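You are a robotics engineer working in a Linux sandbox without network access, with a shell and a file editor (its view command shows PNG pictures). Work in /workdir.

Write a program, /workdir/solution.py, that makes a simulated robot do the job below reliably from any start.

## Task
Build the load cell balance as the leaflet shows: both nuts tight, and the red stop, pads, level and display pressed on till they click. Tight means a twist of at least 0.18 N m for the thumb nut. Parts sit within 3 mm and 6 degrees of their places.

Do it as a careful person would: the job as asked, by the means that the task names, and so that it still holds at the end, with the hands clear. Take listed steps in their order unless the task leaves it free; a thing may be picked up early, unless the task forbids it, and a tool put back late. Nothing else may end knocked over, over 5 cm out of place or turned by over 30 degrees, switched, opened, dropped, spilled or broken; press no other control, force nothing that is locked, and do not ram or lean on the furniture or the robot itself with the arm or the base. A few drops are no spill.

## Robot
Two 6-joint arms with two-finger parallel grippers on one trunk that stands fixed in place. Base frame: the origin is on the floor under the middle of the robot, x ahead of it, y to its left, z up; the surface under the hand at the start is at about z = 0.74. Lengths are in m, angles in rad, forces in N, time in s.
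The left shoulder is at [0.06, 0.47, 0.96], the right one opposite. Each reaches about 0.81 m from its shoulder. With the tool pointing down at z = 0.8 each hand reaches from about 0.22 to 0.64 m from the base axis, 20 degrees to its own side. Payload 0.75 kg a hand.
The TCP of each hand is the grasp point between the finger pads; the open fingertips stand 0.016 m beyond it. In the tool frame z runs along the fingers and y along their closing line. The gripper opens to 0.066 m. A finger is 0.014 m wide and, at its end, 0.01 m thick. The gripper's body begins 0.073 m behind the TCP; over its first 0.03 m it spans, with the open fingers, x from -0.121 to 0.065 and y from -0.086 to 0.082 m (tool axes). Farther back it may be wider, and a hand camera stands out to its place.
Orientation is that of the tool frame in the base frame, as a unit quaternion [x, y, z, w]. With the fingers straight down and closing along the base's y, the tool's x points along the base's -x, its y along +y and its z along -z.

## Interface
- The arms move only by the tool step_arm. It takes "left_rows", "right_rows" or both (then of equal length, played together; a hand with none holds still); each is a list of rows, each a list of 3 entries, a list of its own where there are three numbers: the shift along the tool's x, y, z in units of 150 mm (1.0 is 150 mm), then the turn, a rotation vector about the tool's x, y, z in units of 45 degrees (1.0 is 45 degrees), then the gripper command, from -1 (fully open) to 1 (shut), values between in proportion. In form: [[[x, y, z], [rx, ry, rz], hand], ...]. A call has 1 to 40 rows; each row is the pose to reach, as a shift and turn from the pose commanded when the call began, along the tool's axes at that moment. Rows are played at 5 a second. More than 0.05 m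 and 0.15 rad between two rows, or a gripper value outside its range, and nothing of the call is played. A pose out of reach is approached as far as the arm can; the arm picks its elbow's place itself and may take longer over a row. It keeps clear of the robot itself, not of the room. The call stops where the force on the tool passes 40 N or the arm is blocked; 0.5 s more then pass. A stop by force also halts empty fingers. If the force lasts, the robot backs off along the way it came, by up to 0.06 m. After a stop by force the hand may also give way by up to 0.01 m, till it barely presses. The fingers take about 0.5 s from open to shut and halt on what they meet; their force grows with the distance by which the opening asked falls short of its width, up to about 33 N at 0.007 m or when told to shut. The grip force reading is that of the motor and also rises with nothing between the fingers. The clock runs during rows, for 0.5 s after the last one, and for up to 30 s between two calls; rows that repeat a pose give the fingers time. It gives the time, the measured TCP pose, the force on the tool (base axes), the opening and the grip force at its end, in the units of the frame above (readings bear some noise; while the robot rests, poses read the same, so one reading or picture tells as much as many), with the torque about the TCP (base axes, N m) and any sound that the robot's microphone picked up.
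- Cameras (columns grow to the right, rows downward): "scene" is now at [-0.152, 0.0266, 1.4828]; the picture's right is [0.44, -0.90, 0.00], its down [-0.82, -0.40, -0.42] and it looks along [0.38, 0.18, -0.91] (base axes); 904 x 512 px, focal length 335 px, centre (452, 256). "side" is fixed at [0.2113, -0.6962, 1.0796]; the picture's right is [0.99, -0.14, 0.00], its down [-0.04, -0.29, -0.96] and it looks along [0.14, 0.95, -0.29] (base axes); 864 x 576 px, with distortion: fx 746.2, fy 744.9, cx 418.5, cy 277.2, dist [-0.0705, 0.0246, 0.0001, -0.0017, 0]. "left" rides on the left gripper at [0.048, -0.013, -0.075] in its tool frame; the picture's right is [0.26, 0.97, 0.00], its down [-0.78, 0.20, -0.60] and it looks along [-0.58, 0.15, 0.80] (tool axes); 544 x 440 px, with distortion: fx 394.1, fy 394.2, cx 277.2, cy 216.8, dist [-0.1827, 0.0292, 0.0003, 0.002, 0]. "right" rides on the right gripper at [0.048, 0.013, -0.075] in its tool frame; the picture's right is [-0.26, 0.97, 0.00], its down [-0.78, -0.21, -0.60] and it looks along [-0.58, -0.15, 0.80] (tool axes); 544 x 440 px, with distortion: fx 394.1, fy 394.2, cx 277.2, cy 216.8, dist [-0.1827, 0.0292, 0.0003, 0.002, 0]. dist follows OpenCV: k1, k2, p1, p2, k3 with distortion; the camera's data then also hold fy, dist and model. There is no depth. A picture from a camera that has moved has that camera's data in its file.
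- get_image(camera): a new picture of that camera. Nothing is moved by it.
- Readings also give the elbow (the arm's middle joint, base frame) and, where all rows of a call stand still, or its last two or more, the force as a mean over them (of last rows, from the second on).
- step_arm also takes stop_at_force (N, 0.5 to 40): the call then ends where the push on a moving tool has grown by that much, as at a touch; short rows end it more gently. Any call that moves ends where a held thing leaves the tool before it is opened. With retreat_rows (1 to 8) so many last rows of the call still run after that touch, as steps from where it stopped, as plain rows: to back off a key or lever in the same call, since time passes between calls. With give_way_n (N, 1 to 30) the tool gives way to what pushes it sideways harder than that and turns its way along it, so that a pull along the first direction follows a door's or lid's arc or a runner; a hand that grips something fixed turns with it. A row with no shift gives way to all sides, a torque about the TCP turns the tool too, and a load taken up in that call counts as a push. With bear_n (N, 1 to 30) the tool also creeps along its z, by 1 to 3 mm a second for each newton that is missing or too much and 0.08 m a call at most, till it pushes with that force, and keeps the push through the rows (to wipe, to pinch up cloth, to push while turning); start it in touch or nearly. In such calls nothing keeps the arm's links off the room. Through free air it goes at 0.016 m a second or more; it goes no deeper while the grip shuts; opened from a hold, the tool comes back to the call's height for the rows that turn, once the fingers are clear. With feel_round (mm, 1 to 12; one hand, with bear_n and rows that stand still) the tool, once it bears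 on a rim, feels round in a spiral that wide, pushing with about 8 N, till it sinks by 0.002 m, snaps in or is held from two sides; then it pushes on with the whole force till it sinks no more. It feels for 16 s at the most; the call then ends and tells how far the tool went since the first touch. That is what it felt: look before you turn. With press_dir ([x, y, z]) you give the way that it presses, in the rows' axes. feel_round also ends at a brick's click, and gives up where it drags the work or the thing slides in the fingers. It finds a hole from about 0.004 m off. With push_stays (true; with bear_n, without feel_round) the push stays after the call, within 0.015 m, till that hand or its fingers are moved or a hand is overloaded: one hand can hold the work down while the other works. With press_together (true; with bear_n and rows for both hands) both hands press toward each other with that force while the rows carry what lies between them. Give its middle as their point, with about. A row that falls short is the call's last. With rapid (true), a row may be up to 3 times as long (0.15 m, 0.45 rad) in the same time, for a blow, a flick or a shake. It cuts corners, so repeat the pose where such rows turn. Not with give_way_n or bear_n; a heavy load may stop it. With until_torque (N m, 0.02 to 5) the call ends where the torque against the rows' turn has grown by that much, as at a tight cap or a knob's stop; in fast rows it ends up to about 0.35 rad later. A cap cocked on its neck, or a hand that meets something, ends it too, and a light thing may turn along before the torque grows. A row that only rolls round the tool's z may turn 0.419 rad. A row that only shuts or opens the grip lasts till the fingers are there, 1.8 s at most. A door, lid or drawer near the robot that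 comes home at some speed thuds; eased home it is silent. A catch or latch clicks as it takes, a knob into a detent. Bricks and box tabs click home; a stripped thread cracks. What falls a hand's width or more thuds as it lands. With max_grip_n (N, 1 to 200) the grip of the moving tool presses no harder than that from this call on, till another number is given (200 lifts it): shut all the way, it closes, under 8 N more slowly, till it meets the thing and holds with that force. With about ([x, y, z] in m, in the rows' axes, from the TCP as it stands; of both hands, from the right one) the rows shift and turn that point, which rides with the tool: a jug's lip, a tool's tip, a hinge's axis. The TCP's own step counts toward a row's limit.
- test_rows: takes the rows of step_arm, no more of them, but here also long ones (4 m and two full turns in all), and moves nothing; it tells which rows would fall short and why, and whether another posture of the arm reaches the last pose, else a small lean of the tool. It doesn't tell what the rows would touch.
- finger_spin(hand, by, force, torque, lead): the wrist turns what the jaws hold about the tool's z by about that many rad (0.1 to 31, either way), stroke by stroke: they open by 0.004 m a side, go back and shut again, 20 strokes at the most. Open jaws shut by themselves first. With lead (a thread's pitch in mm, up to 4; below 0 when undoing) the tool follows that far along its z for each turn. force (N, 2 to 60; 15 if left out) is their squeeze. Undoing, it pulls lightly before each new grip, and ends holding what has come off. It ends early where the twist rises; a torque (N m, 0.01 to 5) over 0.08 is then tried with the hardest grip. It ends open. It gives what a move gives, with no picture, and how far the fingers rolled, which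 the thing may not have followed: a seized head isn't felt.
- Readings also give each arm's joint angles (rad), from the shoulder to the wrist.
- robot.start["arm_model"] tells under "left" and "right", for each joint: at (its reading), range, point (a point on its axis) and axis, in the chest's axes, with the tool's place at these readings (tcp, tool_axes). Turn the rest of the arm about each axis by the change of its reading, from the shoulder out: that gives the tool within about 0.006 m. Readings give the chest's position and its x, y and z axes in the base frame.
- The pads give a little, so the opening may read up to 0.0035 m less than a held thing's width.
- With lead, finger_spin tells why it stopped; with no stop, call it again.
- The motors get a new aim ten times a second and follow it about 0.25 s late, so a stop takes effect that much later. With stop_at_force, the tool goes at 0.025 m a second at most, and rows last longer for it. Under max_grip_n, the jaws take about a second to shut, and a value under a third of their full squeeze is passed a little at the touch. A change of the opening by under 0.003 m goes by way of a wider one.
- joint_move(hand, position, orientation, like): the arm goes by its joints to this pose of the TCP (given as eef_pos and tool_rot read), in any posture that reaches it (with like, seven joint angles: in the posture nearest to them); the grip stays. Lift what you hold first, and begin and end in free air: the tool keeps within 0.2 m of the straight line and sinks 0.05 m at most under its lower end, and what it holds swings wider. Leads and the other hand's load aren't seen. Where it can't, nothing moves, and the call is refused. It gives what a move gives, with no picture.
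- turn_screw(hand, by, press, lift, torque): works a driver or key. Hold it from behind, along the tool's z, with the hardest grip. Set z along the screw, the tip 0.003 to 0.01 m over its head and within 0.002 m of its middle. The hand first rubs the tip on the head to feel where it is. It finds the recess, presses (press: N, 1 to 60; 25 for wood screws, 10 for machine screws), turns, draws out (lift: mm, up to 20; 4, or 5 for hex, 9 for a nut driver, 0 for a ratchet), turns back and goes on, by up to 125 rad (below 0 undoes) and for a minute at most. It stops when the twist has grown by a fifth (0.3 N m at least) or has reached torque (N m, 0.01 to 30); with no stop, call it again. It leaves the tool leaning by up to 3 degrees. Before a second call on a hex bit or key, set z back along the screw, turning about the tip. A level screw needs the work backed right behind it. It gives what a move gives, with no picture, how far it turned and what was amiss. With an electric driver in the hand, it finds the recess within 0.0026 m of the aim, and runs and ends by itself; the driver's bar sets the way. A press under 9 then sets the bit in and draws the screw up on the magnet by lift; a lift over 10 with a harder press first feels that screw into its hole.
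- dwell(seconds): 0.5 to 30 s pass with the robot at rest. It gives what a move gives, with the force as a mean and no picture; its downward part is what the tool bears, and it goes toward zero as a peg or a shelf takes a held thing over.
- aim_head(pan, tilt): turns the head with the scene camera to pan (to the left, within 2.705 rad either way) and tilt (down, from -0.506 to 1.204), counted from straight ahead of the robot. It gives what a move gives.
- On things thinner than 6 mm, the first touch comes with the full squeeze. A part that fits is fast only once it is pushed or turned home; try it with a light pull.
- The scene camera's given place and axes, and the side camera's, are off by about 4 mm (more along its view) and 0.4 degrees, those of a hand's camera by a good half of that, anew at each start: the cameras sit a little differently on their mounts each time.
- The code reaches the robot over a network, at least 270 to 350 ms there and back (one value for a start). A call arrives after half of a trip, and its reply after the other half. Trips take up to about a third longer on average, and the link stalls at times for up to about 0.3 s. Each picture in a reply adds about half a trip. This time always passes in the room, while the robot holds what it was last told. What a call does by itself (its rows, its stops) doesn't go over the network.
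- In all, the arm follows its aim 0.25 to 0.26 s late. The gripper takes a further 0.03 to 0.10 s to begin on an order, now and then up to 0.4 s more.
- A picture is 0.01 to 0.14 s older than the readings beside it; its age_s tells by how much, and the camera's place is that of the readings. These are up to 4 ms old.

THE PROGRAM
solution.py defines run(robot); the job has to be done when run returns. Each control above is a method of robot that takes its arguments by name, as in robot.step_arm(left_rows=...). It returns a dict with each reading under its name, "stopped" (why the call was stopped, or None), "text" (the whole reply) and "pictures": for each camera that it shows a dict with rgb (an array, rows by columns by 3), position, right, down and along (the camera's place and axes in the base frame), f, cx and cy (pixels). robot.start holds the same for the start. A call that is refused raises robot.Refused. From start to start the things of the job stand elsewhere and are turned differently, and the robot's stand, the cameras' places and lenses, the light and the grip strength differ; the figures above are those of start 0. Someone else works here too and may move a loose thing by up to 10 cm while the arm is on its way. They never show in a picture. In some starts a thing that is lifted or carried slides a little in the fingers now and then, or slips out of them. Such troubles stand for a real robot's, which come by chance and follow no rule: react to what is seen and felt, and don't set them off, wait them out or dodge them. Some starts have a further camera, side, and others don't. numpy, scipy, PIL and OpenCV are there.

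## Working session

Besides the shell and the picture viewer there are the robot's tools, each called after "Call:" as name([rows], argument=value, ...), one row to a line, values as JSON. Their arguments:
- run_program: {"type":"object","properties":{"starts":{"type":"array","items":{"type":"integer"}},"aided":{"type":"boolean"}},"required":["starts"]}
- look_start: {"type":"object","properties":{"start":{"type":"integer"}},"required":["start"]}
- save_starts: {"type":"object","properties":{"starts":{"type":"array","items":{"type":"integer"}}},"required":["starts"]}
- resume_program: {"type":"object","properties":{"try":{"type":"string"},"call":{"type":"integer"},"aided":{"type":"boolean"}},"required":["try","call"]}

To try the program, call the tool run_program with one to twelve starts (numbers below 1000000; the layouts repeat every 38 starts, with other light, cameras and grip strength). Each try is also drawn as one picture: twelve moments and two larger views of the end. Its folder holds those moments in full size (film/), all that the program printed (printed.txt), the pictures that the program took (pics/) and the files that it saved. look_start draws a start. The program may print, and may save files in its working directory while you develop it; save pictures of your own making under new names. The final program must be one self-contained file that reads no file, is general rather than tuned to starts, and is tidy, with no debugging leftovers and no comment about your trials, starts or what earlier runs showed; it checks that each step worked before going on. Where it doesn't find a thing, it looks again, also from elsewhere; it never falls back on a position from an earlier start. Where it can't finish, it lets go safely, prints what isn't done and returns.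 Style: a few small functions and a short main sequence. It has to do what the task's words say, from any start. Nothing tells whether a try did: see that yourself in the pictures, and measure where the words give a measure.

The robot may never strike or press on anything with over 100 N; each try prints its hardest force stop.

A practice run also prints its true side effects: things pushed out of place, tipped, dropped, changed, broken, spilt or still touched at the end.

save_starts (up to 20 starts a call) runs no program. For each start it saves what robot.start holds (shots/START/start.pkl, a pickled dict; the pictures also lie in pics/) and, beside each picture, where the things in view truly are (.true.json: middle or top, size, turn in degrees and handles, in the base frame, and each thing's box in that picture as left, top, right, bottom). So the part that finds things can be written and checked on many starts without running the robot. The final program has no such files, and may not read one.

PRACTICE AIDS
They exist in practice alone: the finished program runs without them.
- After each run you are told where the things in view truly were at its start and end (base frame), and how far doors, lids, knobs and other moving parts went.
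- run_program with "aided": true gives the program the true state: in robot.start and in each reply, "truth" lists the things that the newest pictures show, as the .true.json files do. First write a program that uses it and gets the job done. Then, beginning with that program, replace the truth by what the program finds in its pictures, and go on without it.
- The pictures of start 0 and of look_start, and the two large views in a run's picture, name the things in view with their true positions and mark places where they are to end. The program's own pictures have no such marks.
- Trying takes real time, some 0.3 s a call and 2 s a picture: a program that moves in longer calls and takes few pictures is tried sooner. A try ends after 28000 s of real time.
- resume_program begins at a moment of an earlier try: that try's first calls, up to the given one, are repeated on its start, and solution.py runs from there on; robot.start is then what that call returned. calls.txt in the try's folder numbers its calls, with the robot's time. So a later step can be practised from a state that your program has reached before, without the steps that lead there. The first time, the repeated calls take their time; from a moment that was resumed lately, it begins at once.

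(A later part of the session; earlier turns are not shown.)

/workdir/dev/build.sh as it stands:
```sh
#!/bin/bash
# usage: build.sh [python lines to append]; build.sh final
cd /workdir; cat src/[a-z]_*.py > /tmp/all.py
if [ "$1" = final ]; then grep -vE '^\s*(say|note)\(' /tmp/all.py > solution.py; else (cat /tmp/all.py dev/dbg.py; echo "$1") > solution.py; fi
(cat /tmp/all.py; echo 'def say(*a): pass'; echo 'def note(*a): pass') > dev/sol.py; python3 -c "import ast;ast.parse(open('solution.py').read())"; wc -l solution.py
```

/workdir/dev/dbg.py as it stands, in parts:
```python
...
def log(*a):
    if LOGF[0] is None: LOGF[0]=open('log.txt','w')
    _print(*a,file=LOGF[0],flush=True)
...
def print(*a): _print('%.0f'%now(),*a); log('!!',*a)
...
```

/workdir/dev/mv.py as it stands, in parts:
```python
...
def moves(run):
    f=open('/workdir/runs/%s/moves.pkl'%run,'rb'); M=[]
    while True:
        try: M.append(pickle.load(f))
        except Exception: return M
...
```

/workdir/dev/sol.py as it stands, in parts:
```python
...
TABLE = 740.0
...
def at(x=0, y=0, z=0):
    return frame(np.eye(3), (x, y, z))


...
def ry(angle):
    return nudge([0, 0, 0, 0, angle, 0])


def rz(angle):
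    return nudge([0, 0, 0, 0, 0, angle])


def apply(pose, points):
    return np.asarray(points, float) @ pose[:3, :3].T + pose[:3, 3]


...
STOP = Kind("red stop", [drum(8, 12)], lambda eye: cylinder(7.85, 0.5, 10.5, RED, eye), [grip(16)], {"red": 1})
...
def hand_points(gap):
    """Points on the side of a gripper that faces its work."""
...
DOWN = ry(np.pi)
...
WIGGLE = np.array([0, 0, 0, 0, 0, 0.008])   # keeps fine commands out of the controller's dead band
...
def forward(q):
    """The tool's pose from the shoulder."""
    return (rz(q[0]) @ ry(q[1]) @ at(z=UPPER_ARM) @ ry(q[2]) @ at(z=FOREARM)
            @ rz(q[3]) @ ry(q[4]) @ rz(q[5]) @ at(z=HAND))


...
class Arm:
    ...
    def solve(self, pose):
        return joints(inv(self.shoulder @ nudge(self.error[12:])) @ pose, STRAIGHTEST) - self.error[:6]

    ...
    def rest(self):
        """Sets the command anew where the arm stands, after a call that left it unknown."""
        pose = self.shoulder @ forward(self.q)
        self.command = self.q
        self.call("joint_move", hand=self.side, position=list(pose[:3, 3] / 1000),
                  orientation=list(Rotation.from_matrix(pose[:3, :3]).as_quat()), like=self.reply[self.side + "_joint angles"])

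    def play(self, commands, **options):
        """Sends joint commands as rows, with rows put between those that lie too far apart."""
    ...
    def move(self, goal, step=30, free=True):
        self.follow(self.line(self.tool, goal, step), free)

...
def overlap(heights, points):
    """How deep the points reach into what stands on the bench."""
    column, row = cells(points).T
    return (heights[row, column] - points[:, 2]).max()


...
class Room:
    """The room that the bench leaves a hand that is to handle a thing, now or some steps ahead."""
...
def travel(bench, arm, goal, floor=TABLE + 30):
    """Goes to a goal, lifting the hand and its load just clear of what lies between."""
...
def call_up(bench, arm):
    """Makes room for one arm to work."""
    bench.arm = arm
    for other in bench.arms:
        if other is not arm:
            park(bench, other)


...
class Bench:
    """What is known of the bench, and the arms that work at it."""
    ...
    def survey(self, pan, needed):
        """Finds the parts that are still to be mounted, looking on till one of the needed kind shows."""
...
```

View /tmp/n.png

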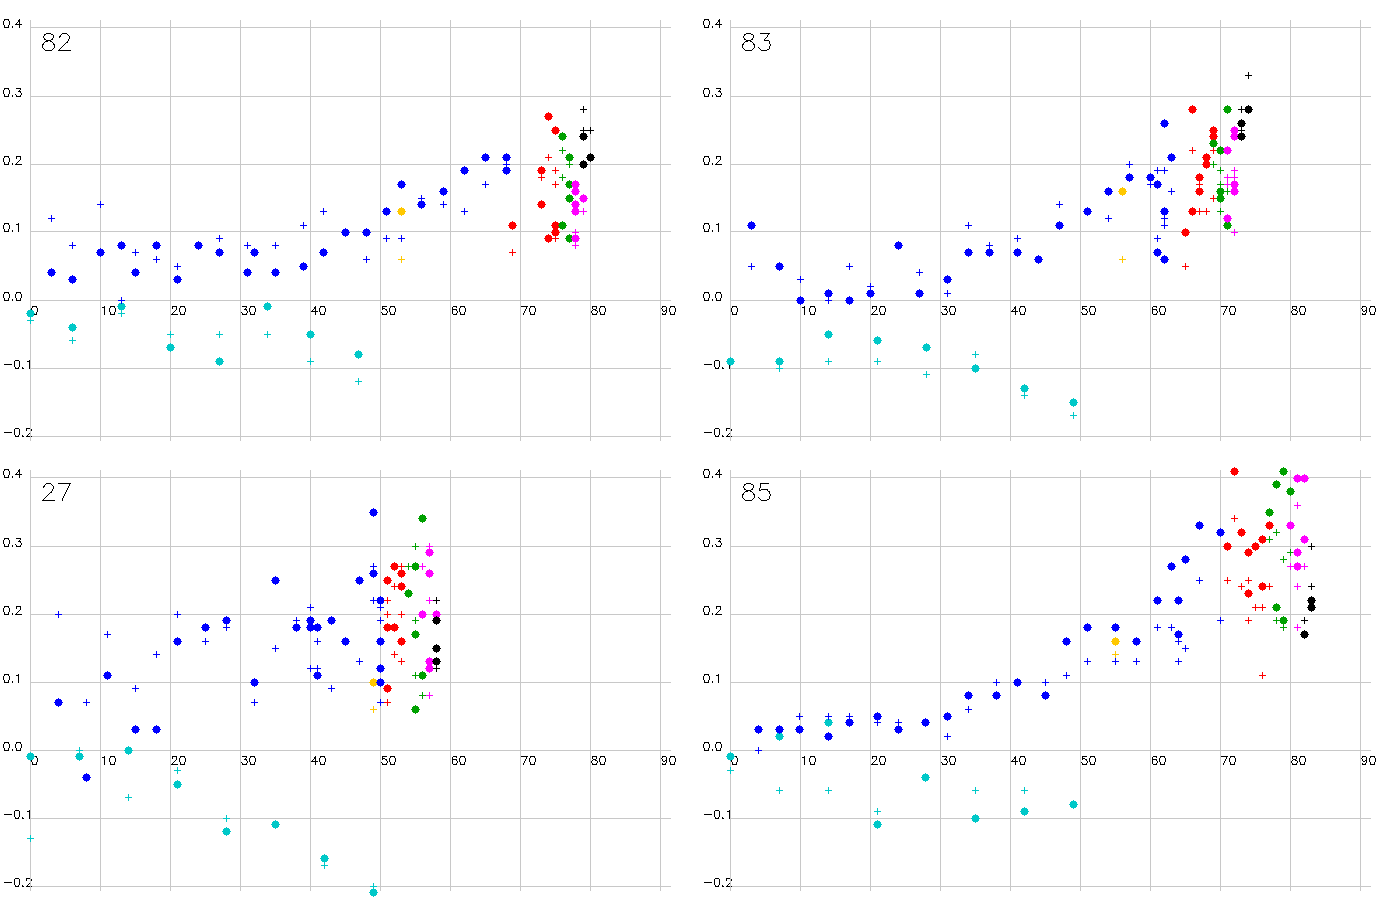

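```bash
cd /workdir; awk '/^  level /{p=1} p' runs/028_start93/log.txt | head -70 | cut -c1-170
```

```text
  level level left 5 0 [624. 427.]
  [156] sight 0.96 69 [-8.4 -7.2 -0.7] [-0. -0. -0.]
  level level left 5 0 [616. 420.]
  [157] sight 0.96 69 [ 0.2 -0.  -0.3] [-0. -0. -0.]
  [158] sight 0.97 70 [-0.  -0.   0.1] [-0. -0. -0.]
  grip 21.0 22 [-0.97  1.29 -0.  ]
  [159] held 0.84 43 [1.  1.7 0.9] [26. -1. -1.]
  [160] held 0.98 49 [ 0.   0.3 -0. ] [22. -1.  0.]
  [161] plate True 0.91 52 [-0.3 -0.1  0.4] [ 0.  1. -1.]
  lined [-1.88 -0.01 -4.08] 0.82
  [162] held 0.96 48 [-0.1  0.1  0. ] [7. 3. 0.]
  [163] plate True 0.90 46 [-0.3 -0.1  0.3] [0. 1. 0.]
  lined [0.03 0.38 0.65] 0.83
  lower 2.0 [ 0.81 -1.17  2.92] [3.0, -3.2, 3.6] False
  lower -0.86 [ 0.24 -0.69  0.14] [-1.8, 1.1, 6.3] False
  lower -3.71 [ 0.75 -1.11  0.27] [-11.3, 16.6, 4.4] False
  lower -6.57 [ 0.84 -1.2   0.16] [5.0, -6.8, 13.3] False
  lower -9.43 [ 0.84 -1.4   0.15] [-8.9, 12.8, 13.7] False
  lower -12.29 [ 1.05 -1.5   0.15] [-8.5, 13.1, 14.8] False
  lower -15.14 [ 1.24 -2.1  -0.05] [-3.5, 6.8, 20.8] False
  lower -18.0 [ 1.26 -1.99 -0.05] [-5.6, 10.7, 21.8] False
  [164] held wide 0.96 46 [-0.9 -0.2  0.1] [-31.  54.  -4.]
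  [165] plate True 0.86 42 [-0.1 -0.   0.1] [0. 1. 0.]
  lined [ 0.48 -0.1   0.38] 0.92
  lower 2.0 [ 0.3  -0.2   3.24] [-4.1, 6.1, 4.0] False
  lower -0.86 [ 0.32 -0.53  0.16] [4.3, -6.5, 5.9] False
  lower -3.71 [ 0.6  -1.24  0.07] [-7.7, 13.0, 3.7] False
  lower -6.57 [ 0.81 -1.33 -0.13] [3.2, -5.9, 13.5] False
  lower -9.43 [ 0.83 -1.22 -0.14] [1.9, -3.8, 16.4] False
  lower -12.29 [ 0.82 -1.52 -0.14] [-8.3, 13.5, 17.1] False
  lower -15.14 [ 0.93 -1.63 -0.13] [-12.0, 18.6, 17.9] False
  lower -18.0 [ 1.61 -2.53 -0.13] [-12.8, 20.9, 22.1] False
  [166] held wide 0.94 46 [-1.4 -0.1  0.2] [-7. 74. -2.]
  [167] plate True 0.84 37 [-0.1 -0.3 -0.1] [ 0.  0. -1.]
  lined [-0.46 -0.12  0.66] 1.02
  lower 2.0 [-0.2  -0.59  3.56] [-1.7, 2.6, 3.2] False
  lower -0.86 [-0.   -1.69  3.57] [-5.0, 5.2, 7.8] False
  lower -3.71 [-0.09 -1.7   3.28] [-4.5, 7.1, 11.2] False
  [168] held 0.88 42 [ 0.1  0.  -0.1] [-1. -1. -0.]
  [169] plate True 0.85 44 [-0.1 -0.4  0. ] [ 0.  0. -2.]
  lined [-0.4  -0.21  0.13] 1.03
  lower 2.0 [ 1.44 -1.08  3.65] [2.3, -3.4, 3.0] False
  lower -0.86 [ 1.05 -0.59  0.75] [-2.3, 5.8, 4.1] False
  lower -3.71 [ 1.25 -1.09  0.74] [-3.0, 9.1, 5.2] False
  lower -6.57 [ 1.76 -1.48  0.13] [4.3, -5.3, 14.2] False
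  lower -9.43 [ 1.86 -1.59  0.24] [-11.4, 18.8, 11.3] False
  lower -12.29 [ 2.25 -1.89  0.14] [-15.2, 24.4, 17.5] False
  lower -15.14 [ 2.19 -1.86  0.02] [-4.5, 8.1, 19.8] False
  lower -18.0 [ 2.58 -1.97  0.02] [-11.6, 19.0, 21.7] False
  [170] held 0.90 45 [-0.4 -0.1  0. ] [-5. 23.  0.]
  [171] plate True 0.91 43 [ 0.  -0.  -0.2] [0. 0. 1.]
  lined [0.42 0.05 0.36] 1.07
  lower 2.0 [ 0.6  -1.3   4.44] [0.5, -0.3, 3.3] False
  lower -0.86 [ 0.12 -1.51  1.15] [2.6, -5.7, 4.5] False
  lower -3.71 [ 0.11 -1.51  1.05] [-2.2, 3.0, 3.6] False
  lower -6.57 [ 1.12 -2.42  0.55] [-9.0, 11.0, 8.3] False
  lower -9.43 [ 1.11 -2.6   0.43] [-7.3, 11.8, 10.7] False
  lower -12.29 [ 1.22 -2.7   0.33] [-0.8, 1.7, 17.8] False
  lower -15.14 [ 1.31 -3.21  0.24] [-8.1, 12.7, 20.4] False
  lower -18.0 [ 1.43 -3.21  0.14] [-4.6, 6.1, 25.6] False
  [172] held 0.90 45 [-0.3 -0.1 -0.1] [-6. 22. -0.]
  [173] plate True 0.80 41 [ 0.1 -0.1  0.1] [-0.  0.  0.]
  lined [-1.57  0.31 -0.56] 1.06
  lower 2.0 [ 0.54 -0.46  1.84] [-5.6, 10.3, 2.1] False
  lower -0.86 [ 0.69 -0.54  0.72] [8.2, -12.5, -1.8] False
  lower -3.71 [ 1.   -0.52  0.2 ] [1.8, -1.4, 9.8] False
  lower -6.57 [ 1.1  -0.62  0.2 ] [-0.6, -0.4, 12.9] False
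  lower -9.43 [ 1.21 -0.63  0.21] [-5.6, 7.6, 14.6] False
  lower -12.29 [ 1.11 -0.62  0.  ] [-3.0, 7.2, 18.2] False
    ['heard: snap']
```

```bash
cd /workdir; awk '/^  level /{p=1} p' runs/028_start83/log.txt | grep -vE "plate|built" | head -100 | cut -c1-130
```

```text
  level level left 10 0 [588. 187.]
  [160] sight 0.96 69 [-0.7 -2.8  0.9] [-0. -0. -0.]
  [161] sight 0.96 69 [-0.2  0.5  0.8] [ 0. -1. -0.]
  grip 20.5 22 [1.06 0.44 1.39]
  [162] held 0.96 46 [1.1 0.1 0.3] [-0. -4.  1.]
  [163] held 0.94 45 [ 0.1 -0.1 -0.1] [-2.  1. -0.]
  lined [-0.15  0.06 -0.13] 0.95
  [165] held 0.94 45 [-0.   0.1  0.1] [ 2. -2.  0.]
  lined [-0.22  0.06  0.47] 0.94
  lower 2.0 [-0.1  -0.85  3.49] [-4.0, 7.9, 2.6] False
  lower -0.86 [ 0.75 -0.31  1.21] [-3.0, 5.5, 2.5] False
    ['heard: snap']
  lower -3.71 [ 0.97 -0.88  0.41] [-1.3, 3.0, 6.2] True
    ['heard: pop']
  [167] held 0.96 46 [ 0.3 -0.2 -0. ] [ 2.  2. -0.]
  lined [0.23 0.54 0.08] 0.96
  lower 2.0 [0.18 0.07 3.6 ] [-0.3, 2.8, 3.5] False
  lower -0.86 [ 0.51 -0.41  1.1 ] [-1.1, 0.0, 3.9] False
  lower -3.71 [ 0.72 -0.39 -0.2 ] [-1.2, 3.9, 7.1] False
  lower -6.57 [ 1.14 -0.78 -0.19] [0.3, 0.5, 11.6] False
  lower -9.43 [ 1.14 -0.78 -0.19] [-2.5, 3.7, 14.9] False
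  lower -12.29 [ 1.25 -0.87 -0.19] [-4.1, 6.8, 17.1] False
  lower -15.14 [ 1.35 -0.97 -0.29] [-9.2, 16.5, 18.6] False
  lower -18.0 [ 1.46 -1.06 -0.28] [-5.4, 10.2, 24.2] False
  [169] held 0.96 46 [-0.1  0.  -0. ] [ 3.  6. -0.]
  lined [-0.27 -0.52 -1.58] 0.96
  lower 2.0 [ 0.11 -0.72  3.33] [-3.1, 4.9, 3.7] False
  lower -0.86 [-0.05 -0.59  0.84] [-0.9, -0.8, 4.3] False
  lower -3.71 [ 0.06 -0.78  0.14] [-4.3, 6.3, 7.9] False
  lower -6.57 [ 0.15 -0.88  0.03] [-5.4, 7.0, 11.6] False
  lower -9.43 [ 0.26 -0.98  0.04] [-4.9, 6.1, 15.4] False
  lower -12.29 [ 0.35 -1.08  0.03] [-9.7, 14.8, 16.7] False
  lower -15.14 [ 0.36 -1.18  0.04] [-7.9, 13.9, 20.3] False
  lower -18.0 [ 1.28 -2.26  0.03] [-15.5, 25.4, 22.3] False
  [171] held wide 0.94 47 [-1.2  0.8  0.2] [47. 73.  0.]
  lined [0.94 0.29 1.23] 1.09
  lower 2.0 [ 0.46 -1.56  4.59] [-6.1, 9.3, 3.5] False
  lower -0.86 [ 1.06 -1.72  3.86] [1.1, 1.3, 4.4] False
  lower -3.71 [ 1.87 -0.41  0.48] [-1.8, 5.2, 7.6] False
  lower -6.57 [ 2.28 -0.89  0.47] [-1.3, 4.2, 10.2] False
  lower -9.43 [ 2.49 -1.3   0.58] [-4.3, 8.7, 13.2] False
  lower -12.29 [ 2.69 -1.38  0.56] [-4.2, 8.8, 19.1] False
  lower -15.14 [ 2.9  -1.47  0.47] [-7.5, 14.8, 23.1] False
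  lower -18.0 [ 3.09 -1.57  0.46] [-9.6, 19.4, 23.5] False
  [173] held 0.90 44 [-0.3  0.2  0. ] [14. 21.  0.]
  lined [-0.59 -0.05 -1.13] 1.11
  lower 2.0 [ 0.95 -1.45  3.59] [-0.4, -1.3, 3.2] False
  lower -0.86 [ 1.08 -1.43  1.2 ] [-1.1, 0.0, 4.1] False
  lower -3.71 [ 1.71 -2.01  1.  ] [0.1, -0.7, 8.6] False
  lower -6.57 [ 1.81 -2.19  0.9 ] [-1.0, 4.3, 11.2] False
  lower -9.43 [ 1.93 -2.28  0.8 ] [0.1, 1.3, 16.9] False
  lower -12.29 [ 2.04 -2.46  0.79] [-2.9, 4.8, 21.0] False
  lower -15.14 [ 1.85 -2.53  0.68] [-7.1, 11.7, 21.3] False
  lower -18.0 [ 2.18 -2.75  0.82] [-14.7, 21.9, 23.5] False
  [175] held 0.90 44 [-0.3  0.2 -0. ] [15. 23.  0.]
  lined [1.33 1.41 1.18] 1.12
  lower 2.0 [0.69 0.34 1.03] [-3.4, 8.8, 3.4] False
  lower -0.86 [1.4  0.16 1.22] [-2.2, 5.1, 5.1] False
  lower -3.71 [1.5  0.05 1.13] [-6.7, 14.7, 11.1] False
  lower -6.57 [ 1.63 -0.04  1.15] [-6.6, 11.4, 14.6] False
  lower -9.43 [ 1.8  -0.23  1.01] [-12.2, 21.1, 16.1] False
  lower -12.29 [ 1.92 -0.33  1.03] [-12.2, 22.6, 20.8] False
  lower -15.14 [ 2.95 -1.62  0.63] [-8.5, 14.0, 21.4] False
  lower -18.0 [ 2.98 -1.68  0.53] [-10.6, 19.0, 24.8] False
!! level: the level does not go on
  found pan 0.98 [ 546. -152.  740.] 0
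  found level 0.96 [351. -74. 740.] 0
  found display 0.96 [516. 298. 740.] 90
  level level right 0 0 [351. -74.]
  [177] sight 0.94 68 [-2.8  1.3 -0.9] [ 0. -0. -0.]
  [178] sight 0.99 71 [ 0.1 -0.1 -0.2] [0. 0. 0.]
  grip 20.9 22 [ 0.68 -0.41  1.12]
  [179] held 0.98 47 [ 0.5 -0.4  0.1] [-1. -0. -0.]
  [180] held 0.92 44 [-0. -0. -0.] [ 0.  1. -0.]
  lined [2.96 0.28 1.51] 0.92
  [182] held 0.98 47 [-0. -0.  0.] [-2.  0. -0.]
  lined [ 0.47 -0.48 -0.08] 0.92
  lower 2.0 [0.22 0.35 1.15] [-1.8, -2.7, 2.5] False
  lower -0.86 [ 0.04  0.35 -0.48] [3.0, 2.8, 4.4] False
    ['heard: snap']
  lower -3.71 [ 0.33 -0.54 -1.39] [2.1, 4.7, 11.5] True
kept level t=1549.5 cpu 110
  display display left 0 0 [516. 298.]
  [186] sight 0.84 153 [-1.4 -4.   1.8] [    2.    -1. -3139.]
  display display left 0 0 [520. 297.]
  [187] sight 0.77 141 [ 1.2 -1.1  0.1] [ 0.  1. -0.]
  [188] sight 0.81 141 [-0.   0.3  0.4] [-0.  0. -2.]
  grip 34.9 36 [-0.31  1.13 -0.9 ]
  [189] held 0.83 131 [0.3 1.1 0.4] [-4.  3. -5.]
  [190] held 0.92 144 [ 0.  -0.1  0. ] [-4. -1.  0.]
  lined [-1.53  0.94 -3.89] 1.51
  [192] held 0.87 137 [ 0. -0.  0.] [-3. -1. -0.]
  lined [ 0.37 -0.    0.95] 1.51
  lower 1.0 [ 0.18 -0.97  2.28] [0.1, -0.4, 5.0] False
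    ['heard: snap']
  lower -1.71 [ 0.28 -1.16  0.98] [-0.2, 0.8, 11.6] True
kept display t=1609.9 cpu 115
  pan pan right 2 0 [ 546. -152.]
  [196] sight 0.95 92 [-8.   1.1 -1.6] [-1. -0. -0.]
  [197] sight 0.71 22 [-0.2  0.4 -0.2] [-0.  0. -0.]
```

```bash
cd /workdir; dev/build.sh >/dev/null; cat > dev/stiff.py <<'E'
import pickle,glob,numpy as np
from sol import *
np.set_printoptions(precision=2,suppress=True,linewidth=200)
def load(p):
    f=open(p,'rb');o=[]
    while 1:
        try:o.append(pickle.load(f))
        except EOFError:return o
def jac(q):
    P=forward(q); J=[]
    for d in np.eye(6)*1e-5:
        Q=forward(q+d); J.append(np.r_[(Q-P)[:3,3]/1000,Rotation.from_matrix(Q[:3,:3]@P[:3,:3].T).as_rotvec()]/1e-5)
    return np.array(J).T
for s in (91,83,93,82):
  M=[m for m in load('/workdir/runs/028_start%d/moves.pkl'%s) if 'lower' in m['who'] or 'screw' in m['who']]
  for side in 'left','right':
    m=[x for x in M if x['side']==side]
    if len(m)<20: continue
    D=np.array([x['command']-x['q'] for x in m]); T=np.array([-jac(x['q']).T@np.r_[x['force'],x['torque']] for x in m])
    out=[]
    for j in range(6):
        A=np.c_[T[:,j],np.ones(len(m))]; c=np.linalg.lstsq(A,D[:,j],rcond=None)[0]; out.append('%.0f(%.1f|%.1f)'%(1/c[0],c[1]*1000,1000*np.std(D[:,j]-A@c)))
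    print(s,side,len(m),*out)
E
dev/py dev/stiff.py
```

```text
91 left 214 482(-0.5|1.6) 396(-23.2|14.9) 543(-1.3|9.4) 288(-1.3|3.2) 6194(-4.6|9.1) 17(0.5|5.0)
91 right 93 930(-1.3|1.2) 504(-25.2|9.6) 2465(-8.1|4.2) 437(1.2|2.2) 2453(0.9|4.1) 13(-0.9|4.7)
83 left 273 507(-0.6|1.3) 226(-21.5|8.6) 1517(-6.7|4.4) 413(0.4|2.2) 378(-1.4|5.7) 14(-1.2|5.2)
93 left 258 810(0.4|1.6) 258(-23.0|10.0) 1607(-4.2|5.0) 224(-0.7|2.7) 793(-3.2|6.2) 12(-0.7|5.1)
82 left 294 1287(0.0|1.3) 287(-22.4|11.2) 840(-4.5|5.9) 280(-0.1|2.6) 12113(-3.7|7.0) 13(-0.8|5.2)
82 right 109 3615(-2.0|1.7) 613(-32.1|13.2) 2552(0.3|5.9) 197(0.9|2.1) 2054(-4.1|5.1) 11(-1.5|5.1)
```

```bash
cd /workdir; cat >> dev/stiff.py <<'E'
print()
rows=[]
for d in sorted(glob.glob('/workdir/runs/02[58]_start*')):
  M=load(d+'/moves.pkl'); g=[]
  for m in M+[dict(who=[])]:
    if 'lower' in m['who']: g.append(m)
    else:
      if len(g)>=7:
        for x in g[2:]:
          rows.append(np.r_[x['command']-x['q'],-jac(x['q']).T@np.r_[x['force'],x['torque']],x['q'],g.index(x) if 0 else [i for i,y in enumerate(g) if y is x][0]-len(g),x['force']])
      g=[]
R=np.array(rows); print(R.shape)
lean=np.pi-(R[:,13]+R[:,14]+R[:,16])
for lo,hi in ((-1,0.12),(0.12,0.3),(0.3,0.45),(0.45,1)):
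  print('lean',lo,hi)
  for k in range(-6,0):
    i=(R[:,18]==k)&(lean>lo)&(lean<hi); 
    if i.sum(): 
      sw=R[i,12]; fr=R[i,19]*np.cos(sw)+R[i,20]*np.sin(sw)
      print(k,i.sum(),'dq',(R[i,:6].mean(0)*1000).round(1),'tau',R[i,6:12].mean(0).round(2),'Fr %.1f Fz %.1f'%(fr.mean(),R[i,21].mean()))
E
dev/py dev/stiff.py | tail -30
```

```text
(632, 22)
lean -1 0.12
-6 44 dq [-0.1 -5.9 -3.3 -0.5 -3.5 -0.7] tau [ 0.05  1.34  0.29  0.02 -0.46 -0.  ] Fr -1.2 Fz 3.4
-5 55 dq [-0.3 -6.2 -2.6  0.  -5.3 -1.2] tau [ 0.02  1.48  0.08  0.02 -0.7   0.  ] Fr -2.4 Fz 4.0
-4 55 dq [ 0.3 -5.7 -1.7 -0.4 -6.6 -0.9] tau [ 0.01  1.69  0.22  0.01 -0.7  -0.01] Fr -2.3 Fz 4.4
-3 55 dq [ 0.4 -4.4 -2.4 -0.1 -6.  -1.1] tau [ 0.06  2.03  0.4   0.03 -0.67 -0.  ] Fr -2.1 Fz 5.1
-2 55 dq [-0.1 -3.8 -3.2 -0.6 -7.  -0.7] tau [-0.04  1.89 -0.12 -0.   -1.03 -0.01] Fr -3.9 Fz 5.4
-1 55 dq [  0.1   2.1  -2.5  -0.8 -11.3  -0.3] tau [-0.07  4.63  0.94  0.   -1.26 -0.01] Fr -5.0 Fz 11.2
lean 0.12 0.3
-6 20 dq [ 0.4 -4.4 -6.3 -2.4 -4.3 -0.2] tau [-0.01  1.77 -0.35 -0.07 -1.18 -0.02] Fr -6.2 Fz 4.9
-5 30 dq [ 1.1 -3.2 -2.8 -2.7 -7.3  1.2] tau [ 0.18  3.04  0.82 -0.08 -0.67 -0.  ] Fr -3.3 Fz 6.5
-4 30 dq [ 0.6 -1.  -4.2 -3.  -8.6  1.8] tau [ 0.15  3.55  0.95 -0.07 -0.76  0.  ] Fr -4.0 Fz 7.7
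-3 30 dq [  0.2   1.5  -4.1  -2.6 -10.3   1.5] tau [ 0.08  3.92  0.46 -0.06 -1.31  0.02] Fr -7.2 Fz 9.2
-2 30 dq [ -0.1   3.8  -4.4  -3.4 -11.7   2.1] tau [-0.04  4.58  0.55 -0.13 -1.49 -0.  ] Fr -8.4 Fz 10.6
-1 30 dq [ -0.3   7.8  -4.2  -1.8 -14.6   1.1] tau [-0.17  6.5   1.5  -0.03 -1.48  0.02] Fr -8.7 Fz 14.2
lean 0.3 0.45
-6 1 dq [ -4.4   1.3  -9.7  -1.6 -10.3  -3.4] tau [-1.09  3.31 -2.22 -0.33 -2.5  -0.07] Fr -16.1 Fz 11.1
-5 7 dq [ 1.  -4.8 -2.5 -3.2 -4.5 -0.1] tau [ 0.07  2.75  1.64  0.22  0.28 -0.01] Fr 1.5 Fz 4.8
-4 7 dq [ 0.9 -4.2 -5.3 -4.5 -6.3  2.6] tau [ 0.62  1.28 -1.23  0.02 -1.59 -0.03] Fr -8.9 Fz 4.7
-3 7 dq [  0.8  -5.   -2.   -5.4 -10.    2.7] tau [ 0.14  2.25 -0.2   0.07 -1.06  0.  ] Fr -6.1 Fz 5.9
-2 7 dq [ 1.2 -3.6 -2.8 -4.  -5.6  1.7] tau [ 0.44  2.71  0.69  0.15 -0.55 -0.04] Fr -3.0 Fz 5.9
-1 7 dq [ 0.2  0.5 -5.  -1.3 -8.7  0.9] tau [ 0.06  4.26  0.67  0.12 -1.12  0.01] Fr -7.5 Fz 9.5
lean 0.45 1
-6 8 dq [  0.5  -2.9   4.6   2.1 -13.5  -1.6] tau [ 0.31  4.47  2.08  0.03  0.12 -0.  ] Fr -1.7 Fz 7.8
-5 8 dq [  0.2   0.7   5.1   0.1 -15.8  -0.3] tau [-0.12  6.13  2.26 -0.01 -0.25  0.01] Fr -5.8 Fz 11.2
-4 8 dq [  1.2   4.8   5.6   0.5 -18.5  -1.1] tau [ 0.28  7.62  2.56  0.03 -0.53 -0.  ] Fr -8.7 Fz 14.2
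-3 8 dq [  1.6   9.4   4.8   1.7 -19.8  -2.5] tau [ 0.19  8.53  2.58  0.   -0.73 -0.  ] Fr -11.2 Fz 16.0
-2 8 dq [  0.9  14.    1.9   1.3 -21.1  -1. ] tau [ 0.13  7.89  0.81 -0.   -1.81 -0.02] Fr -18.0 Fz 16.4
-1 8 dq [  0.8  18.    1.   -1.1 -20.2   2.1] tau [-0.05  8.31  0.55 -0.02 -2.32  0.01] Fr -21.9 Fz 17.8
```

```bash
cd /workdir; cat > dev/e6.py <<'E'

def jac(q):
    P=forward(q); J=[]
    for d in np.eye(6)*1e-5:
        Q=forward(q+d); J.append(np.r_[(Q-P)[:3,3]/1000,Rotation.from_matrix(Q[:3,:3]@P[:3,:3].T).as_rotvec()]/1e-5)
    return np.array(J).T
def run(robot):
    bench=Bench(robot)
    for arm in bench.arms: arm.rest()
    bench.survey(0.2,STOP); arm=bench.arms[1]; call_up(bench,arm); D=[]
    room=Room(bench,None)
    for r,lean in ((430,0),(560,0.05),(610,0.25),(665,0.5)):
        best=None
        for a in np.linspace(0.1,1.3,25):
            tool=at(*arm.shoulder[:2,3],TABLE)@rz(a)@at(r)@ry(-lean)@DOWN@at(z=-16)
            c=overlap(room.wide,apply(at(z=8)@tool,hand_points(10)))
            if best is None or c<best[0]: best=c,tool
        tool=best[1]; log('spot',r,lean,best[0],arm.solve(tool))
        arm.opening=2; travel(bench,arm,at(z=30)@tool)
        for name,pat in (('line',None),('s',(0,10,0,0,0,0)),('se',(0,10,10,0,0,0)),('sew',(0,10,7,0,7,0)),('model','m'),('side',(4,10,5,0,0,0)),('roll',(0,10,5,7,0,0))):
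            arm.move(at(z=15)@tool,10); z=15
            while z>-40:
                z-=3; arm.move(at(z=z)@tool,3,free=False)
                if (arm.tool-tool)[2,3]-z>3: break
            c0=arm.command.copy(); q0=arm.q.copy(); p0=arm.tool
            if pat is None: d=arm.solve(at(z=-5)@p0)-arm.solve(p0)
            elif pat=='m': d=jac(q0)[2]*-6/np.array([400,400,400,100,100,10])
            else: d=np.array(pat)/1000
            for k in (0,1,2,3,4):
                try: arm.play([c0+k*d+WIGGLE,c0+k*d-WIGGLE,c0+k*d,c0+k*d])
                except Trouble as t: log(t); break
                R=arm.reply; F=np.r_[R['right_contact_force'],R['right_torque']]
                D.append((r,name,k,arm.command.copy(),arm.q.copy(),F,R['right_joint angles']))
                turn=rz(-arm.q[0])[:3,:3]
                log(r,name,k,'dq',((arm.command-arm.q)*1000).round(),'tau',(-jac(arm.q).T@F).round(1),'F',(turn@F[:3]).round(),'moved',(turn@(arm.tool-p0)[:3,3]).round(1))
        arm.move(at(z=30)@tool,10)
    pickle.dump(D,open('d.pkl','wb'))
E
dev/build.sh "$(cat dev/e6.py)"
```

```text
1521 solution.py
```

Call:
run_program(starts=[27], aided=true)

```text
start 27: the program ran to its end; ended at 616 s after 309 calls; force stops 2, the hardest at 43 N; side effects: none; picture: runs/030_start27/film.png
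truly, at the start (base frame, m): blue spacer middle [0.317, 0.355, 0.746], turned 127.0 degrees; bar load cell middle [0.379, 0.418, 0.765], turned -90.0 degrees; blue spacer middle [0.624, 0.432, 0.746], turned 82.0 degrees; pan carrier middle [0.395, -0.12, 0.748], turned 82.0 degrees; round pan middle [0.552, -0.081, 0.753], turned 173.0 degrees; overload stop middle [0.524, 0.189, 0.746], turned -47.0 degrees; thumb nut middle [0.308, 0.423, 0.747], turned -102.0 degrees; thumb nut middle [0.562, 0.332, 0.747], turned -170.0 degrees; bubble level middle [0.528, 0.281, 0.748], turned -88.0 degrees; display module middle [0.596, 0.182, 0.751], turned 7.0 degrees; pan pad middle [0.5, 0.02, 0.749], turned 94.0 degrees; pan pad middle [0.48, 0.527, 0.749], turned -114.0 degrees; pan pad middle [0.507, 0.383, 0.749], turned -1.0 degrees; pan pad middle [0.399, -0.007, 0.749], turned 29.0 degrees; balance base middle [0.415, 0.18, 0.768], turned -90.0 degrees; blue weight case middle [0.35, 0.63, 0.748], turned -84.0 degrees
truly, at the end (base frame, m): blue spacer middle [0.317, 0.355, 0.746], turned 127.0 degrees; bar load cell middle [0.379, 0.418, 0.765], turned -90.0 degrees; blue spacer middle [0.624, 0.432, 0.746], turned 82.0 degrees; pan carrier middle [0.395, -0.12, 0.748], turned 82.0 degrees; round pan middle [0.552, -0.081, 0.753], turned 173.0 degrees; overload stop middle [0.524, 0.189, 0.746], turned -47.0 degrees; thumb nut middle [0.308, 0.423, 0.747], turned -102.0 degrees; thumb nut middle [0.562, 0.332, 0.747], turned -170.0 degrees; bubble level middle [0.528, 0.281, 0.748], turned -88.0 degrees; display module middle [0.596, 0.182, 0.751], turned 7.0 degrees; pan pad middle [0.5, 0.02, 0.749], turned 94.0 degrees; pan pad middle [0.48, 0.527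, 0.749], turned -114.0 degrees; pan pad middle [0.507, 0.383, 0.749], turned -1.0 degrees; pan pad middle [0.399, -0.007, 0.749], turned 29.0 degrees; balance base middle [0.415, 0.18, 0.768], turned -90.0 degrees; blue weight case middle [0.35, 0.63, 0.748], turned -84.0 degrees
```

```bash
cd /workdir; grep -v found runs/030_start27/log.txt | grep -E "spot| [024] dq|stop" | sed -E 's/\. / /g; s/\.\]/]/g; s/ +/ /g' | cut -c1-150
```

```text
spot 430 0 -8.0 [ 1 0.81 1.56 -0 0.77 0 ]
430 line 0 dq [ -2 4 -12 4 -16 -9] tau [ 0.1 2.8 -4.4 -0 -3.6 -0.1] F [-18 0 15] moved [ 0.1 -0 -0 ]
 stopped: stopped in row 4 (right hand): the force on the tool passed its limit at 43 N (the reading
the arm was stopped in row 4 (right hand): the force on the tool passed its limit at 43 N (the readings are from after the stop)
430 s 0 dq [ 2 3 -9 -1 -15 0] tau [ 0.3 2.4 -4.3 0.1 -3.3 -0.1] F [-18 -0 13] moved [ 0.1 -0.1 0 ]
430 s 2 dq [ 2 22 -7 -2 -17 -0] tau [ 0.1 6 -2.4 0 -3.2 -0.1] F [-17 0 21] moved [ 0.1 -0 -0.1]
430 s 4 dq [ 0 41 -6 4 -18 -7] tau [ 0.2 12.6 2.7 0.1 -2.4 -0.1] F [-10 -0 35] moved [ 0.3 -0.1 -0.2]
430 se 0 dq [ 3 4 1 -0 -5 -2] tau [ 0.5 5 2.7 0 -0 -0.1] F [ 1 -1 12] moved [0 0 0]
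430 se 2 dq [ 2 28 12 3 8 -5] tau [ 0.4 8.5 4.9 0.1 0.8 -0.1] F [ 2 -1 18] moved [-0.2 0.1 -0.1]
430 se 4 dq [ 2 48 32 0 10 -0] tau [ 0.9 17.5 14.1 0.3 3.4 -0.1] F [18 -2 33] moved [-0.2 0.3 -0.3]
430 sew 0 dq [ 3 2 5 -6 -8 9] tau [ 0.1 5 2.6 -0 -0.1 -0.1] F [ 1 -0 12] moved [0 0 0]
430 sew 2 dq [ 0 23 17 2 8 -0] tau [-0.1 9.7 7.5 -0 1.9 -0.1] F [ 8 0 18] moved [-0 0.2 -0.1]
430 sew 4 dq [ 0 43 31 2 23 1] tau [ 0.1 13.8 12.6 0.1 4.2 -0 ] F [18 -0 22] moved [-0.1 0.3 -0.2]
430 model 0 dq [-1 7 -3 1 -5 2] tau [-0.2 6.8 3.5 0 -0.1 -0 ] F [ 1 0 16] moved [-0 -0.1 -0 ]
430 model 2 dq [-1 19 5 -0 -8 0] tau [-0 9.2 4 -0 -0.5 -0.1] F [-1 0 23] moved [ 0 -0 -0.1]
430 model 4 dq [-1 32 9 1 -5 -1] tau [-0.1 11.4 5.3 0.1 -0.2 -0 ] F [-0 0 27] moved [ 0 0 -0.2]
430 side 0 dq [ 0 6 -2 -3 -12 2] tau [-0.1 4.9 0 0.1 -1.5 -0 ] F [-7 0 15] moved [ 0.1 -0.1 0 ]
430 side 2 dq [ 5 26 7 5 -9 -6] tau [ 0.9 10.4 4.4 0.2 -0.5 -0.2] F [-2 -2 26] moved [ 0.1 0.3 -0.1]
430 side 4 dq [11 47 16 6 -7 -7] tau [ 2.1 15 7.9 0.7 0.4 -0.2] F [ 2 -4 34] moved [ 0.2 0.7 -0.2]
430 roll 0 dq [ -3 4 -8 3 -14 -9] tau [-0.2 2 -4.7 -0.1 -3.4 -0.1] F [-18 1 13] moved [ 0.1 -0.1 0 ]
430 roll 2 dq [ 1 25 0 6 -11 -0] tau [ 0.5 11.2 4.6 0.4 -0.9 0 ] F [-2 -1 28] moved [ 0.2 -0.1 -0.1]
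430 roll 4 dq [ 4 44 11 9 -12 7] tau [ 1.3 14.4 6.3 0.8 -0.7 0.1] F [-2 -3 35] moved [ 0.2 0 -0.2]
spot 560 0.05 -7.625156230469884 [ 0.85 1.15 0.87 -0 1.07 0 ]
560 line 0 dq [ -2 -4 -5 -4 -11 -4] tau [-0.3 2.8 -1.7 -0.2 -2.7 -0.2] F [-14 1 10] moved [ 0.1 -0.1 -0.1]
560 line 2 dq [ -2 13 -3 -2 -31 -6] tau [-0.1 6.7 -1.5 -0.1 -4.3 -0.2] F [-20 1 20] moved [ 0.3 -0.2 -0.3]
 stopped: stopped in row 3 (right hand): the force on the tool passed its limit at 40 N (the reading
the arm was stopped in row 3 (right hand): the force on the tool passed its limit at 40 N (the readings are from after the stop)
560 s 0 dq [-3 -1 -4 -1 -4 -5] tau [-0.9 2.8 -0.8 -0.4 -1.8 -0.1] F [-10 2 8] moved [-0.1 0.1 0.1]
560 s 2 dq [-3 17 -0 -2 -7 -2] tau [-0.6 6.5 0.5 -0.2 -2.1 -0.1] F [-12 1 16] moved [ 0.1 0.1 -0.1]
560 s 4 dq [ -2 33 7 -2 -15 -3] tau [-0.6 11.5 2.5 -0.2 -2.8 -0.1] F [-14 1 26] moved [ 0.1 -0.6 -0.4]
560 se 0 dq [ 3 -2 -2 4 -9 1] tau [ 0.4 3.7 -0.3 0.1 -1.7 -0.1] F [-9 -1 10] moved [0 0 0]
560 se 2 dq [ 3 19 16 5 -6 -2] tau [ 0.3 9.7 5.2 0.1 0.4 -0 ] F [ 2 -0 17] moved [ 0 0 -0.1]
560 se 4 dq [ 3 42 28 5 3 -1] tau [ 0.5 17.1 11.9 0.2 3 -0 ] F [15 -1 26] moved [-0.1 0.1 -0.3]
560 sew 0 dq [ -2 -2 -12 1 7 1] tau [-0.2 3.7 1.3 0 -0.5 -0 ] F [-2 0 8] moved [-0.1 -0.1 -0.1]
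560 sew 2 dq [-1 11 16 -1 6 6] tau [ 0 11 9.1 0.1 3.2 0 ] F [17 -0 14] moved [ 0.1 -0.1 -0.3]
560 sew 4 dq [-2 34 25 1 22 11] tau [-0.4 11.8 8.4 0 2.6 0.1] F [10 0 16] moved [-0.8 -0 -0.3]
560 model 0 dq [ -3 -6 7 4 -13 -5] tau [-1 7 4 -0.2 0.3 0 ] F [ 4 2 12] moved [ 0 -0 -0.1]
560 model 2 dq [-1 13 10 1 -5 -2] tau [-0.2 10.2 6.4 0.1 1.2 0 ] F [ 7 0 16] moved [-0.1 -0.1 -0.1]
560 model 4 dq [-1 32 14 -0 1 -1] tau [ 0.1 14.6 10.1 0.1 2.4 -0 ] F [13 -0 22] moved [-0.1 -0.1 -0.2]
560 side 0 dq [ -1 -11 -3 -1 -2 4] tau [-0.4 -0.6 -3.3 -0 -2.4 0 ] F [-14 1 3] moved [ 0.2 -0.8 -1.1]
560 side 2 dq [ 5 8 8 4 -1 0] tau [ 1 7.4 4.3 0.3 0.5 -0 ] F [ 3 -2 12] moved [ 0.3 -0.7 -1.4]
560 side 4 dq [11 27 18 10 -1 -1] tau [ 2.1 8.5 2.2 0.8 -1.5 -0 ] F [-10 -4 18] moved [ 0.3 -0.2 -1.5]
560 roll 0 dq [-3 -1 -2 5 -8 -7] tau [-0.1 6.9 4.1 0 0.4 -0 ] F [ 4 0 12] moved [0 0 0]
560 roll 2 dq [ 2 22 1 3 -0 -1] tau [ 0.1 7.4 1.6 0.2 -1.5 -0 ] F [-10 -0 16] moved [-0.1 -0.1 0 ]
560 roll 4 dq [ 7 41 12 4 -0 5] tau [ 1.4 16.3 9.5 0.4 1.2 -0 ] F [ 7 -2 27] moved [ 0.1 -0.3 -0.2]
spot 610 0.25 -6.144470305591085 [ 0.85 1.19 0.81 -0 0.89 0 ]
610 line 0 dq [ 2 -7 -9 -2 1 4] tau [-0.2 -0.4 -3.4 0 -2.6 0 ] F [-16 0 4] moved [-0.7 0.5 -1.7]
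610 line 2 dq [ 0 8 -5 6 -17 -4] tau [ 0.3 4.7 -1.2 0.1 -2.9 -0 ] F [-16 -0 14] moved [ 0.3 0.3 -2 ]
610 line 4 dq [ 0 25 -6 5 -26 -4] tau [-0.2 8.5 -1.5 0 -4.6 -0 ] F [-28 0 24] moved [ 1.9 0.3 -2.1]
610 s 0 dq [ -0 -8 -11 5 -2 2] tau [ 0.2 0.4 -1.3 0 -1.4 -0 ] F [-7 -0 3] moved [-0.3 0.3 -1.5]
610 s 2 dq [-1 -8 -8 4 -1 1] tau [ 0.2 -0.6 -3.6 0.1 -2.6 0 ] F [-16 -0 4] moved [ -3.3 0.8 -12.7]
610 s 4 dq [ 0 9 -2 -0 -7 2] tau [ 0 5.1 0.1 0 -1.9 -0 ] F [-12 0 13] moved [ -3.1 0.7 -13 ]
610 se 0 dq [ -2 -8 -12 3 -2 -1] tau [-0.7 -1.5 -4.3 -0.1 -2.9 0 ] F [-17 1 3] moved [-1.4 -0.1 -1.2]
610 se 2 dq [-2 6 5 2 -1 -1] tau [ 0.1 5.7 2.2 0 -0.2 -0 ] F [-4 -0 11] moved [-3.4 0.1 -5.8]
610 se 4 dq [-2 26 23 3 3 -2] tau [-0.2 12.4 7.1 -0.1 1.5 -0 ] F [ 2 0 20] moved [-3.3 0.1 -6 ]
610 sew 0 dq [ 0 -8 -13 1 2 -1] tau [ 0.2 0.2 -1.7 0.1 -1.6 0 ] F [-9 -0 3] moved [-1 0.6 -2.1]
610 sew 2 dq [ 0 -4 -2 2 8 -1] tau [-0.2 4.4 2.7 -0.1 0.6 -0 ] F [2 0 7] moved [ -6.6 0.3 -12.9]
610 sew 4 dq [-1 18 9 5 20 -0] tau [ 1 10.4 8.9 0.3 3.5 -0 ] F [16 -2 12] moved [ -7.8 0.5 -13.2]
610 model 0 dq [ 1 -12 -5 0 -7 4] tau [-0.1 -1.5 -4.4 -0.1 -3 0 ] F [-18 0 3] moved [ 1.1 -0.5 -0.5]
610 model 2 dq [ 1 -7 -5 1 0 4] tau [-0.1 3.2 1.7 0 0.1 0 ] F [1 0 6] moved [ -4.6 -0.3 -11.6]
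610 model 4 dq [ 0 12 3 3 9 0] tau [-0.2 6.6 3.3 -0.1 0.5 -0 ] F [-1 0 11] moved [ -4.5 -0.3 -11.8]
610 side 0 dq [ 0 -13 -1 2 -7 -2] tau [-0.2 0.7 -1.1 -0.1 -1.2 0 ] F [-7 0 4] moved [ 0.6 -0 -0.2]
610 side 2 dq [ 5 0 4 7 -3 -4] tau [ 1 9.5 7.2 0.2 2.3 -0.1] F [11 -1 13] moved [-1.6 1.5 -5.8]
610 side 4 dq [12 22 8 8 3 -2] tau [ 2 8.9 3.4 0.6 -0.2 -0 ] F [-7 -3 17] moved [-1.6 1.9 -5.9]
610 roll 0 dq [ -3 -13 -5 5 -11 -4] tau [ 0.2 -0.3 -2.7 0.1 -2.3 0 ] F [-11 -0 4] moved [ 0.3 -0 -0.9]
610 roll 2 dq [-1 -7 -2 2 -1 -1] tau [-0.4 3.2 1.5 -0.2 -0 -0.1] F [-1 1 6] moved [ -2.9 1.7 -11.3]
610 roll 4 dq [ 0 14 5 9 3 -0] tau [ 0.8 10.5 7.8 0.2 2.5 -0 ] F [11 -1 14] moved [ -2.7 1.7 -11.5]
spot 665 0.5 -2.404308460468428 [1.25 1.25 0.76 0 0.63 0 ]
665 line 0 dq [ -4 -1 -5 5 -12 -8] tau [-0.5 1.6 1.4 -0 0.5 0 ] F [3 1 2] moved [-0.2 -0.1 -0.5]
665 line 2 dq [ -4 15 -9 4 -19 -8] tau [-0 2.1 1.2 0 0.1 0 ] F [1 0 4] moved [ 0.1 -0.1 -2.9]
665 line 4 dq [ -2 31 -10 1 -37 -5] tau [-0.1 1.6 0.7 -0 -0.1 0 ] F [-0 0 3] moved [ 0.2 -0.5 -3.8]
665 s 0 dq [ -3 29 -3 5 -42 -11] tau [ 0.1 1.3 -0.3 0 -0.7 0 ] F [-5 -0 4] moved [ 0.1 0.1 -0.3]
665 s 2 dq [ -2 30 -3 -4 -40 -1] tau [ 0.2 1.3 -0.1 0.1 -0.5 0 ] F [-4 -0 3] moved [ -3 0.8 -12.5]
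665 s 4 dq [ -2 40 -5 -0 -39 -5] tau [ 0.3 0.8 -0.4 0 -0.6 -0 ] F [-5 -1 3] moved [ -5.4 0.1 -19.8]
665 se 0 dq [ -1 3 1 -2 -43 -10] tau [0.4 0 2.1 0.1 1.5 0 ] F [12 -1 -3] moved [ 1.3 -0.2 1 ]
665 se 2 dq [ -2 23 9 5 -36 -16] tau [ 0.5 1.5 2.4 0.1 1.5 -0 ] F [ 8 -1 -0] moved [-1 -0.7 -2.7]
665 se 4 dq [ -2 43 27 5 -37 -16] tau [ 0.3 1.1 1.9 -0 1.1 -0.1] F [ 6 -0 -0] moved [-1.9 -0.7 -3.6]
665 sew 0 dq [ -1 30 30 -3 -43 -7] tau [-0.6 0.3 1.8 -0 1.4 0.1] F [ 9 1 -2] moved [ 0.1 -0.2 0.4]
665 sew 2 dq [ -2 48 33 5 -41 -16] tau [0.1 0.4 0 0.1 0.1 0.1] F [-2 -0 0] moved [-5.7 -0.9 -6.7]
665 sew 4 dq [ -1 58 32 -1 -40 -16] tau [-0.3 1.5 0.3 0 -0.1 0 ] F [-3 0 3] moved [-14.1 -0.5 -20.1]
665 model 0 dq [ -2 36 29 -4 -38 -12] tau [ 0.2 -0.9 -0.9 0.1 -0.4 0 ] F [-2 -0 -1] moved [ 0 -0 0.2]
665 model 2 dq [ -1 55 24 5 -34 -20] tau [ 0 0.4 -0.6 -0.1 -0.6 -0.1] F [-5 -0 2] moved [-6.1 -1.5 -7.1]
665 model 4 dq [ -2 68 23 2 -26 -19] tau [ 0 2 1.1 -0 0.3 -0 ] F [-1 0 3] moved [-11.8 -1 -16.6]
665 side 0 dq [ -3 35 36 2 -39 -21] tau [0.2 0.3 0.6 0.1 0.4 0.1] F [ 2 -0 -0] moved [ 0.1 0.1 -0.2]
665 side 2 dq [ -2 54 33 4 -39 -24] tau [-0.1 1.1 0.7 0 0.2 0 ] F [1 0 2] moved [-3.9 4.4 -6.2]
665 side 4 dq [ 1 67 35 5 -41 -29] tau [-0.1 0.3 -1.7 -0.1 -1.2 -0 ] F [-10 0 3] moved [ -7.7 7.8 -13.8]
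665 roll 0 dq [ 2 40 40 -0 -42 -24] tau [-0.3 -0.2 1.6 -0 1.3 -0 ] F [10 0 -2] moved [0 0.9 0 ]
665 roll 2 dq [ 1 61 38 8 -39 -30] tau [0.7 2.4 2.3 0.2 0.9 0 ] F [ 6 -1 3] moved [-2.7 2.1 -3.5]
665 roll 4 dq [ 1 65 40 7 -38 -30] tau [-0 0.5 -0.5 0 -0.4 0 ] F [-5 0 2] moved [ -7.7 4 -17.4]
```

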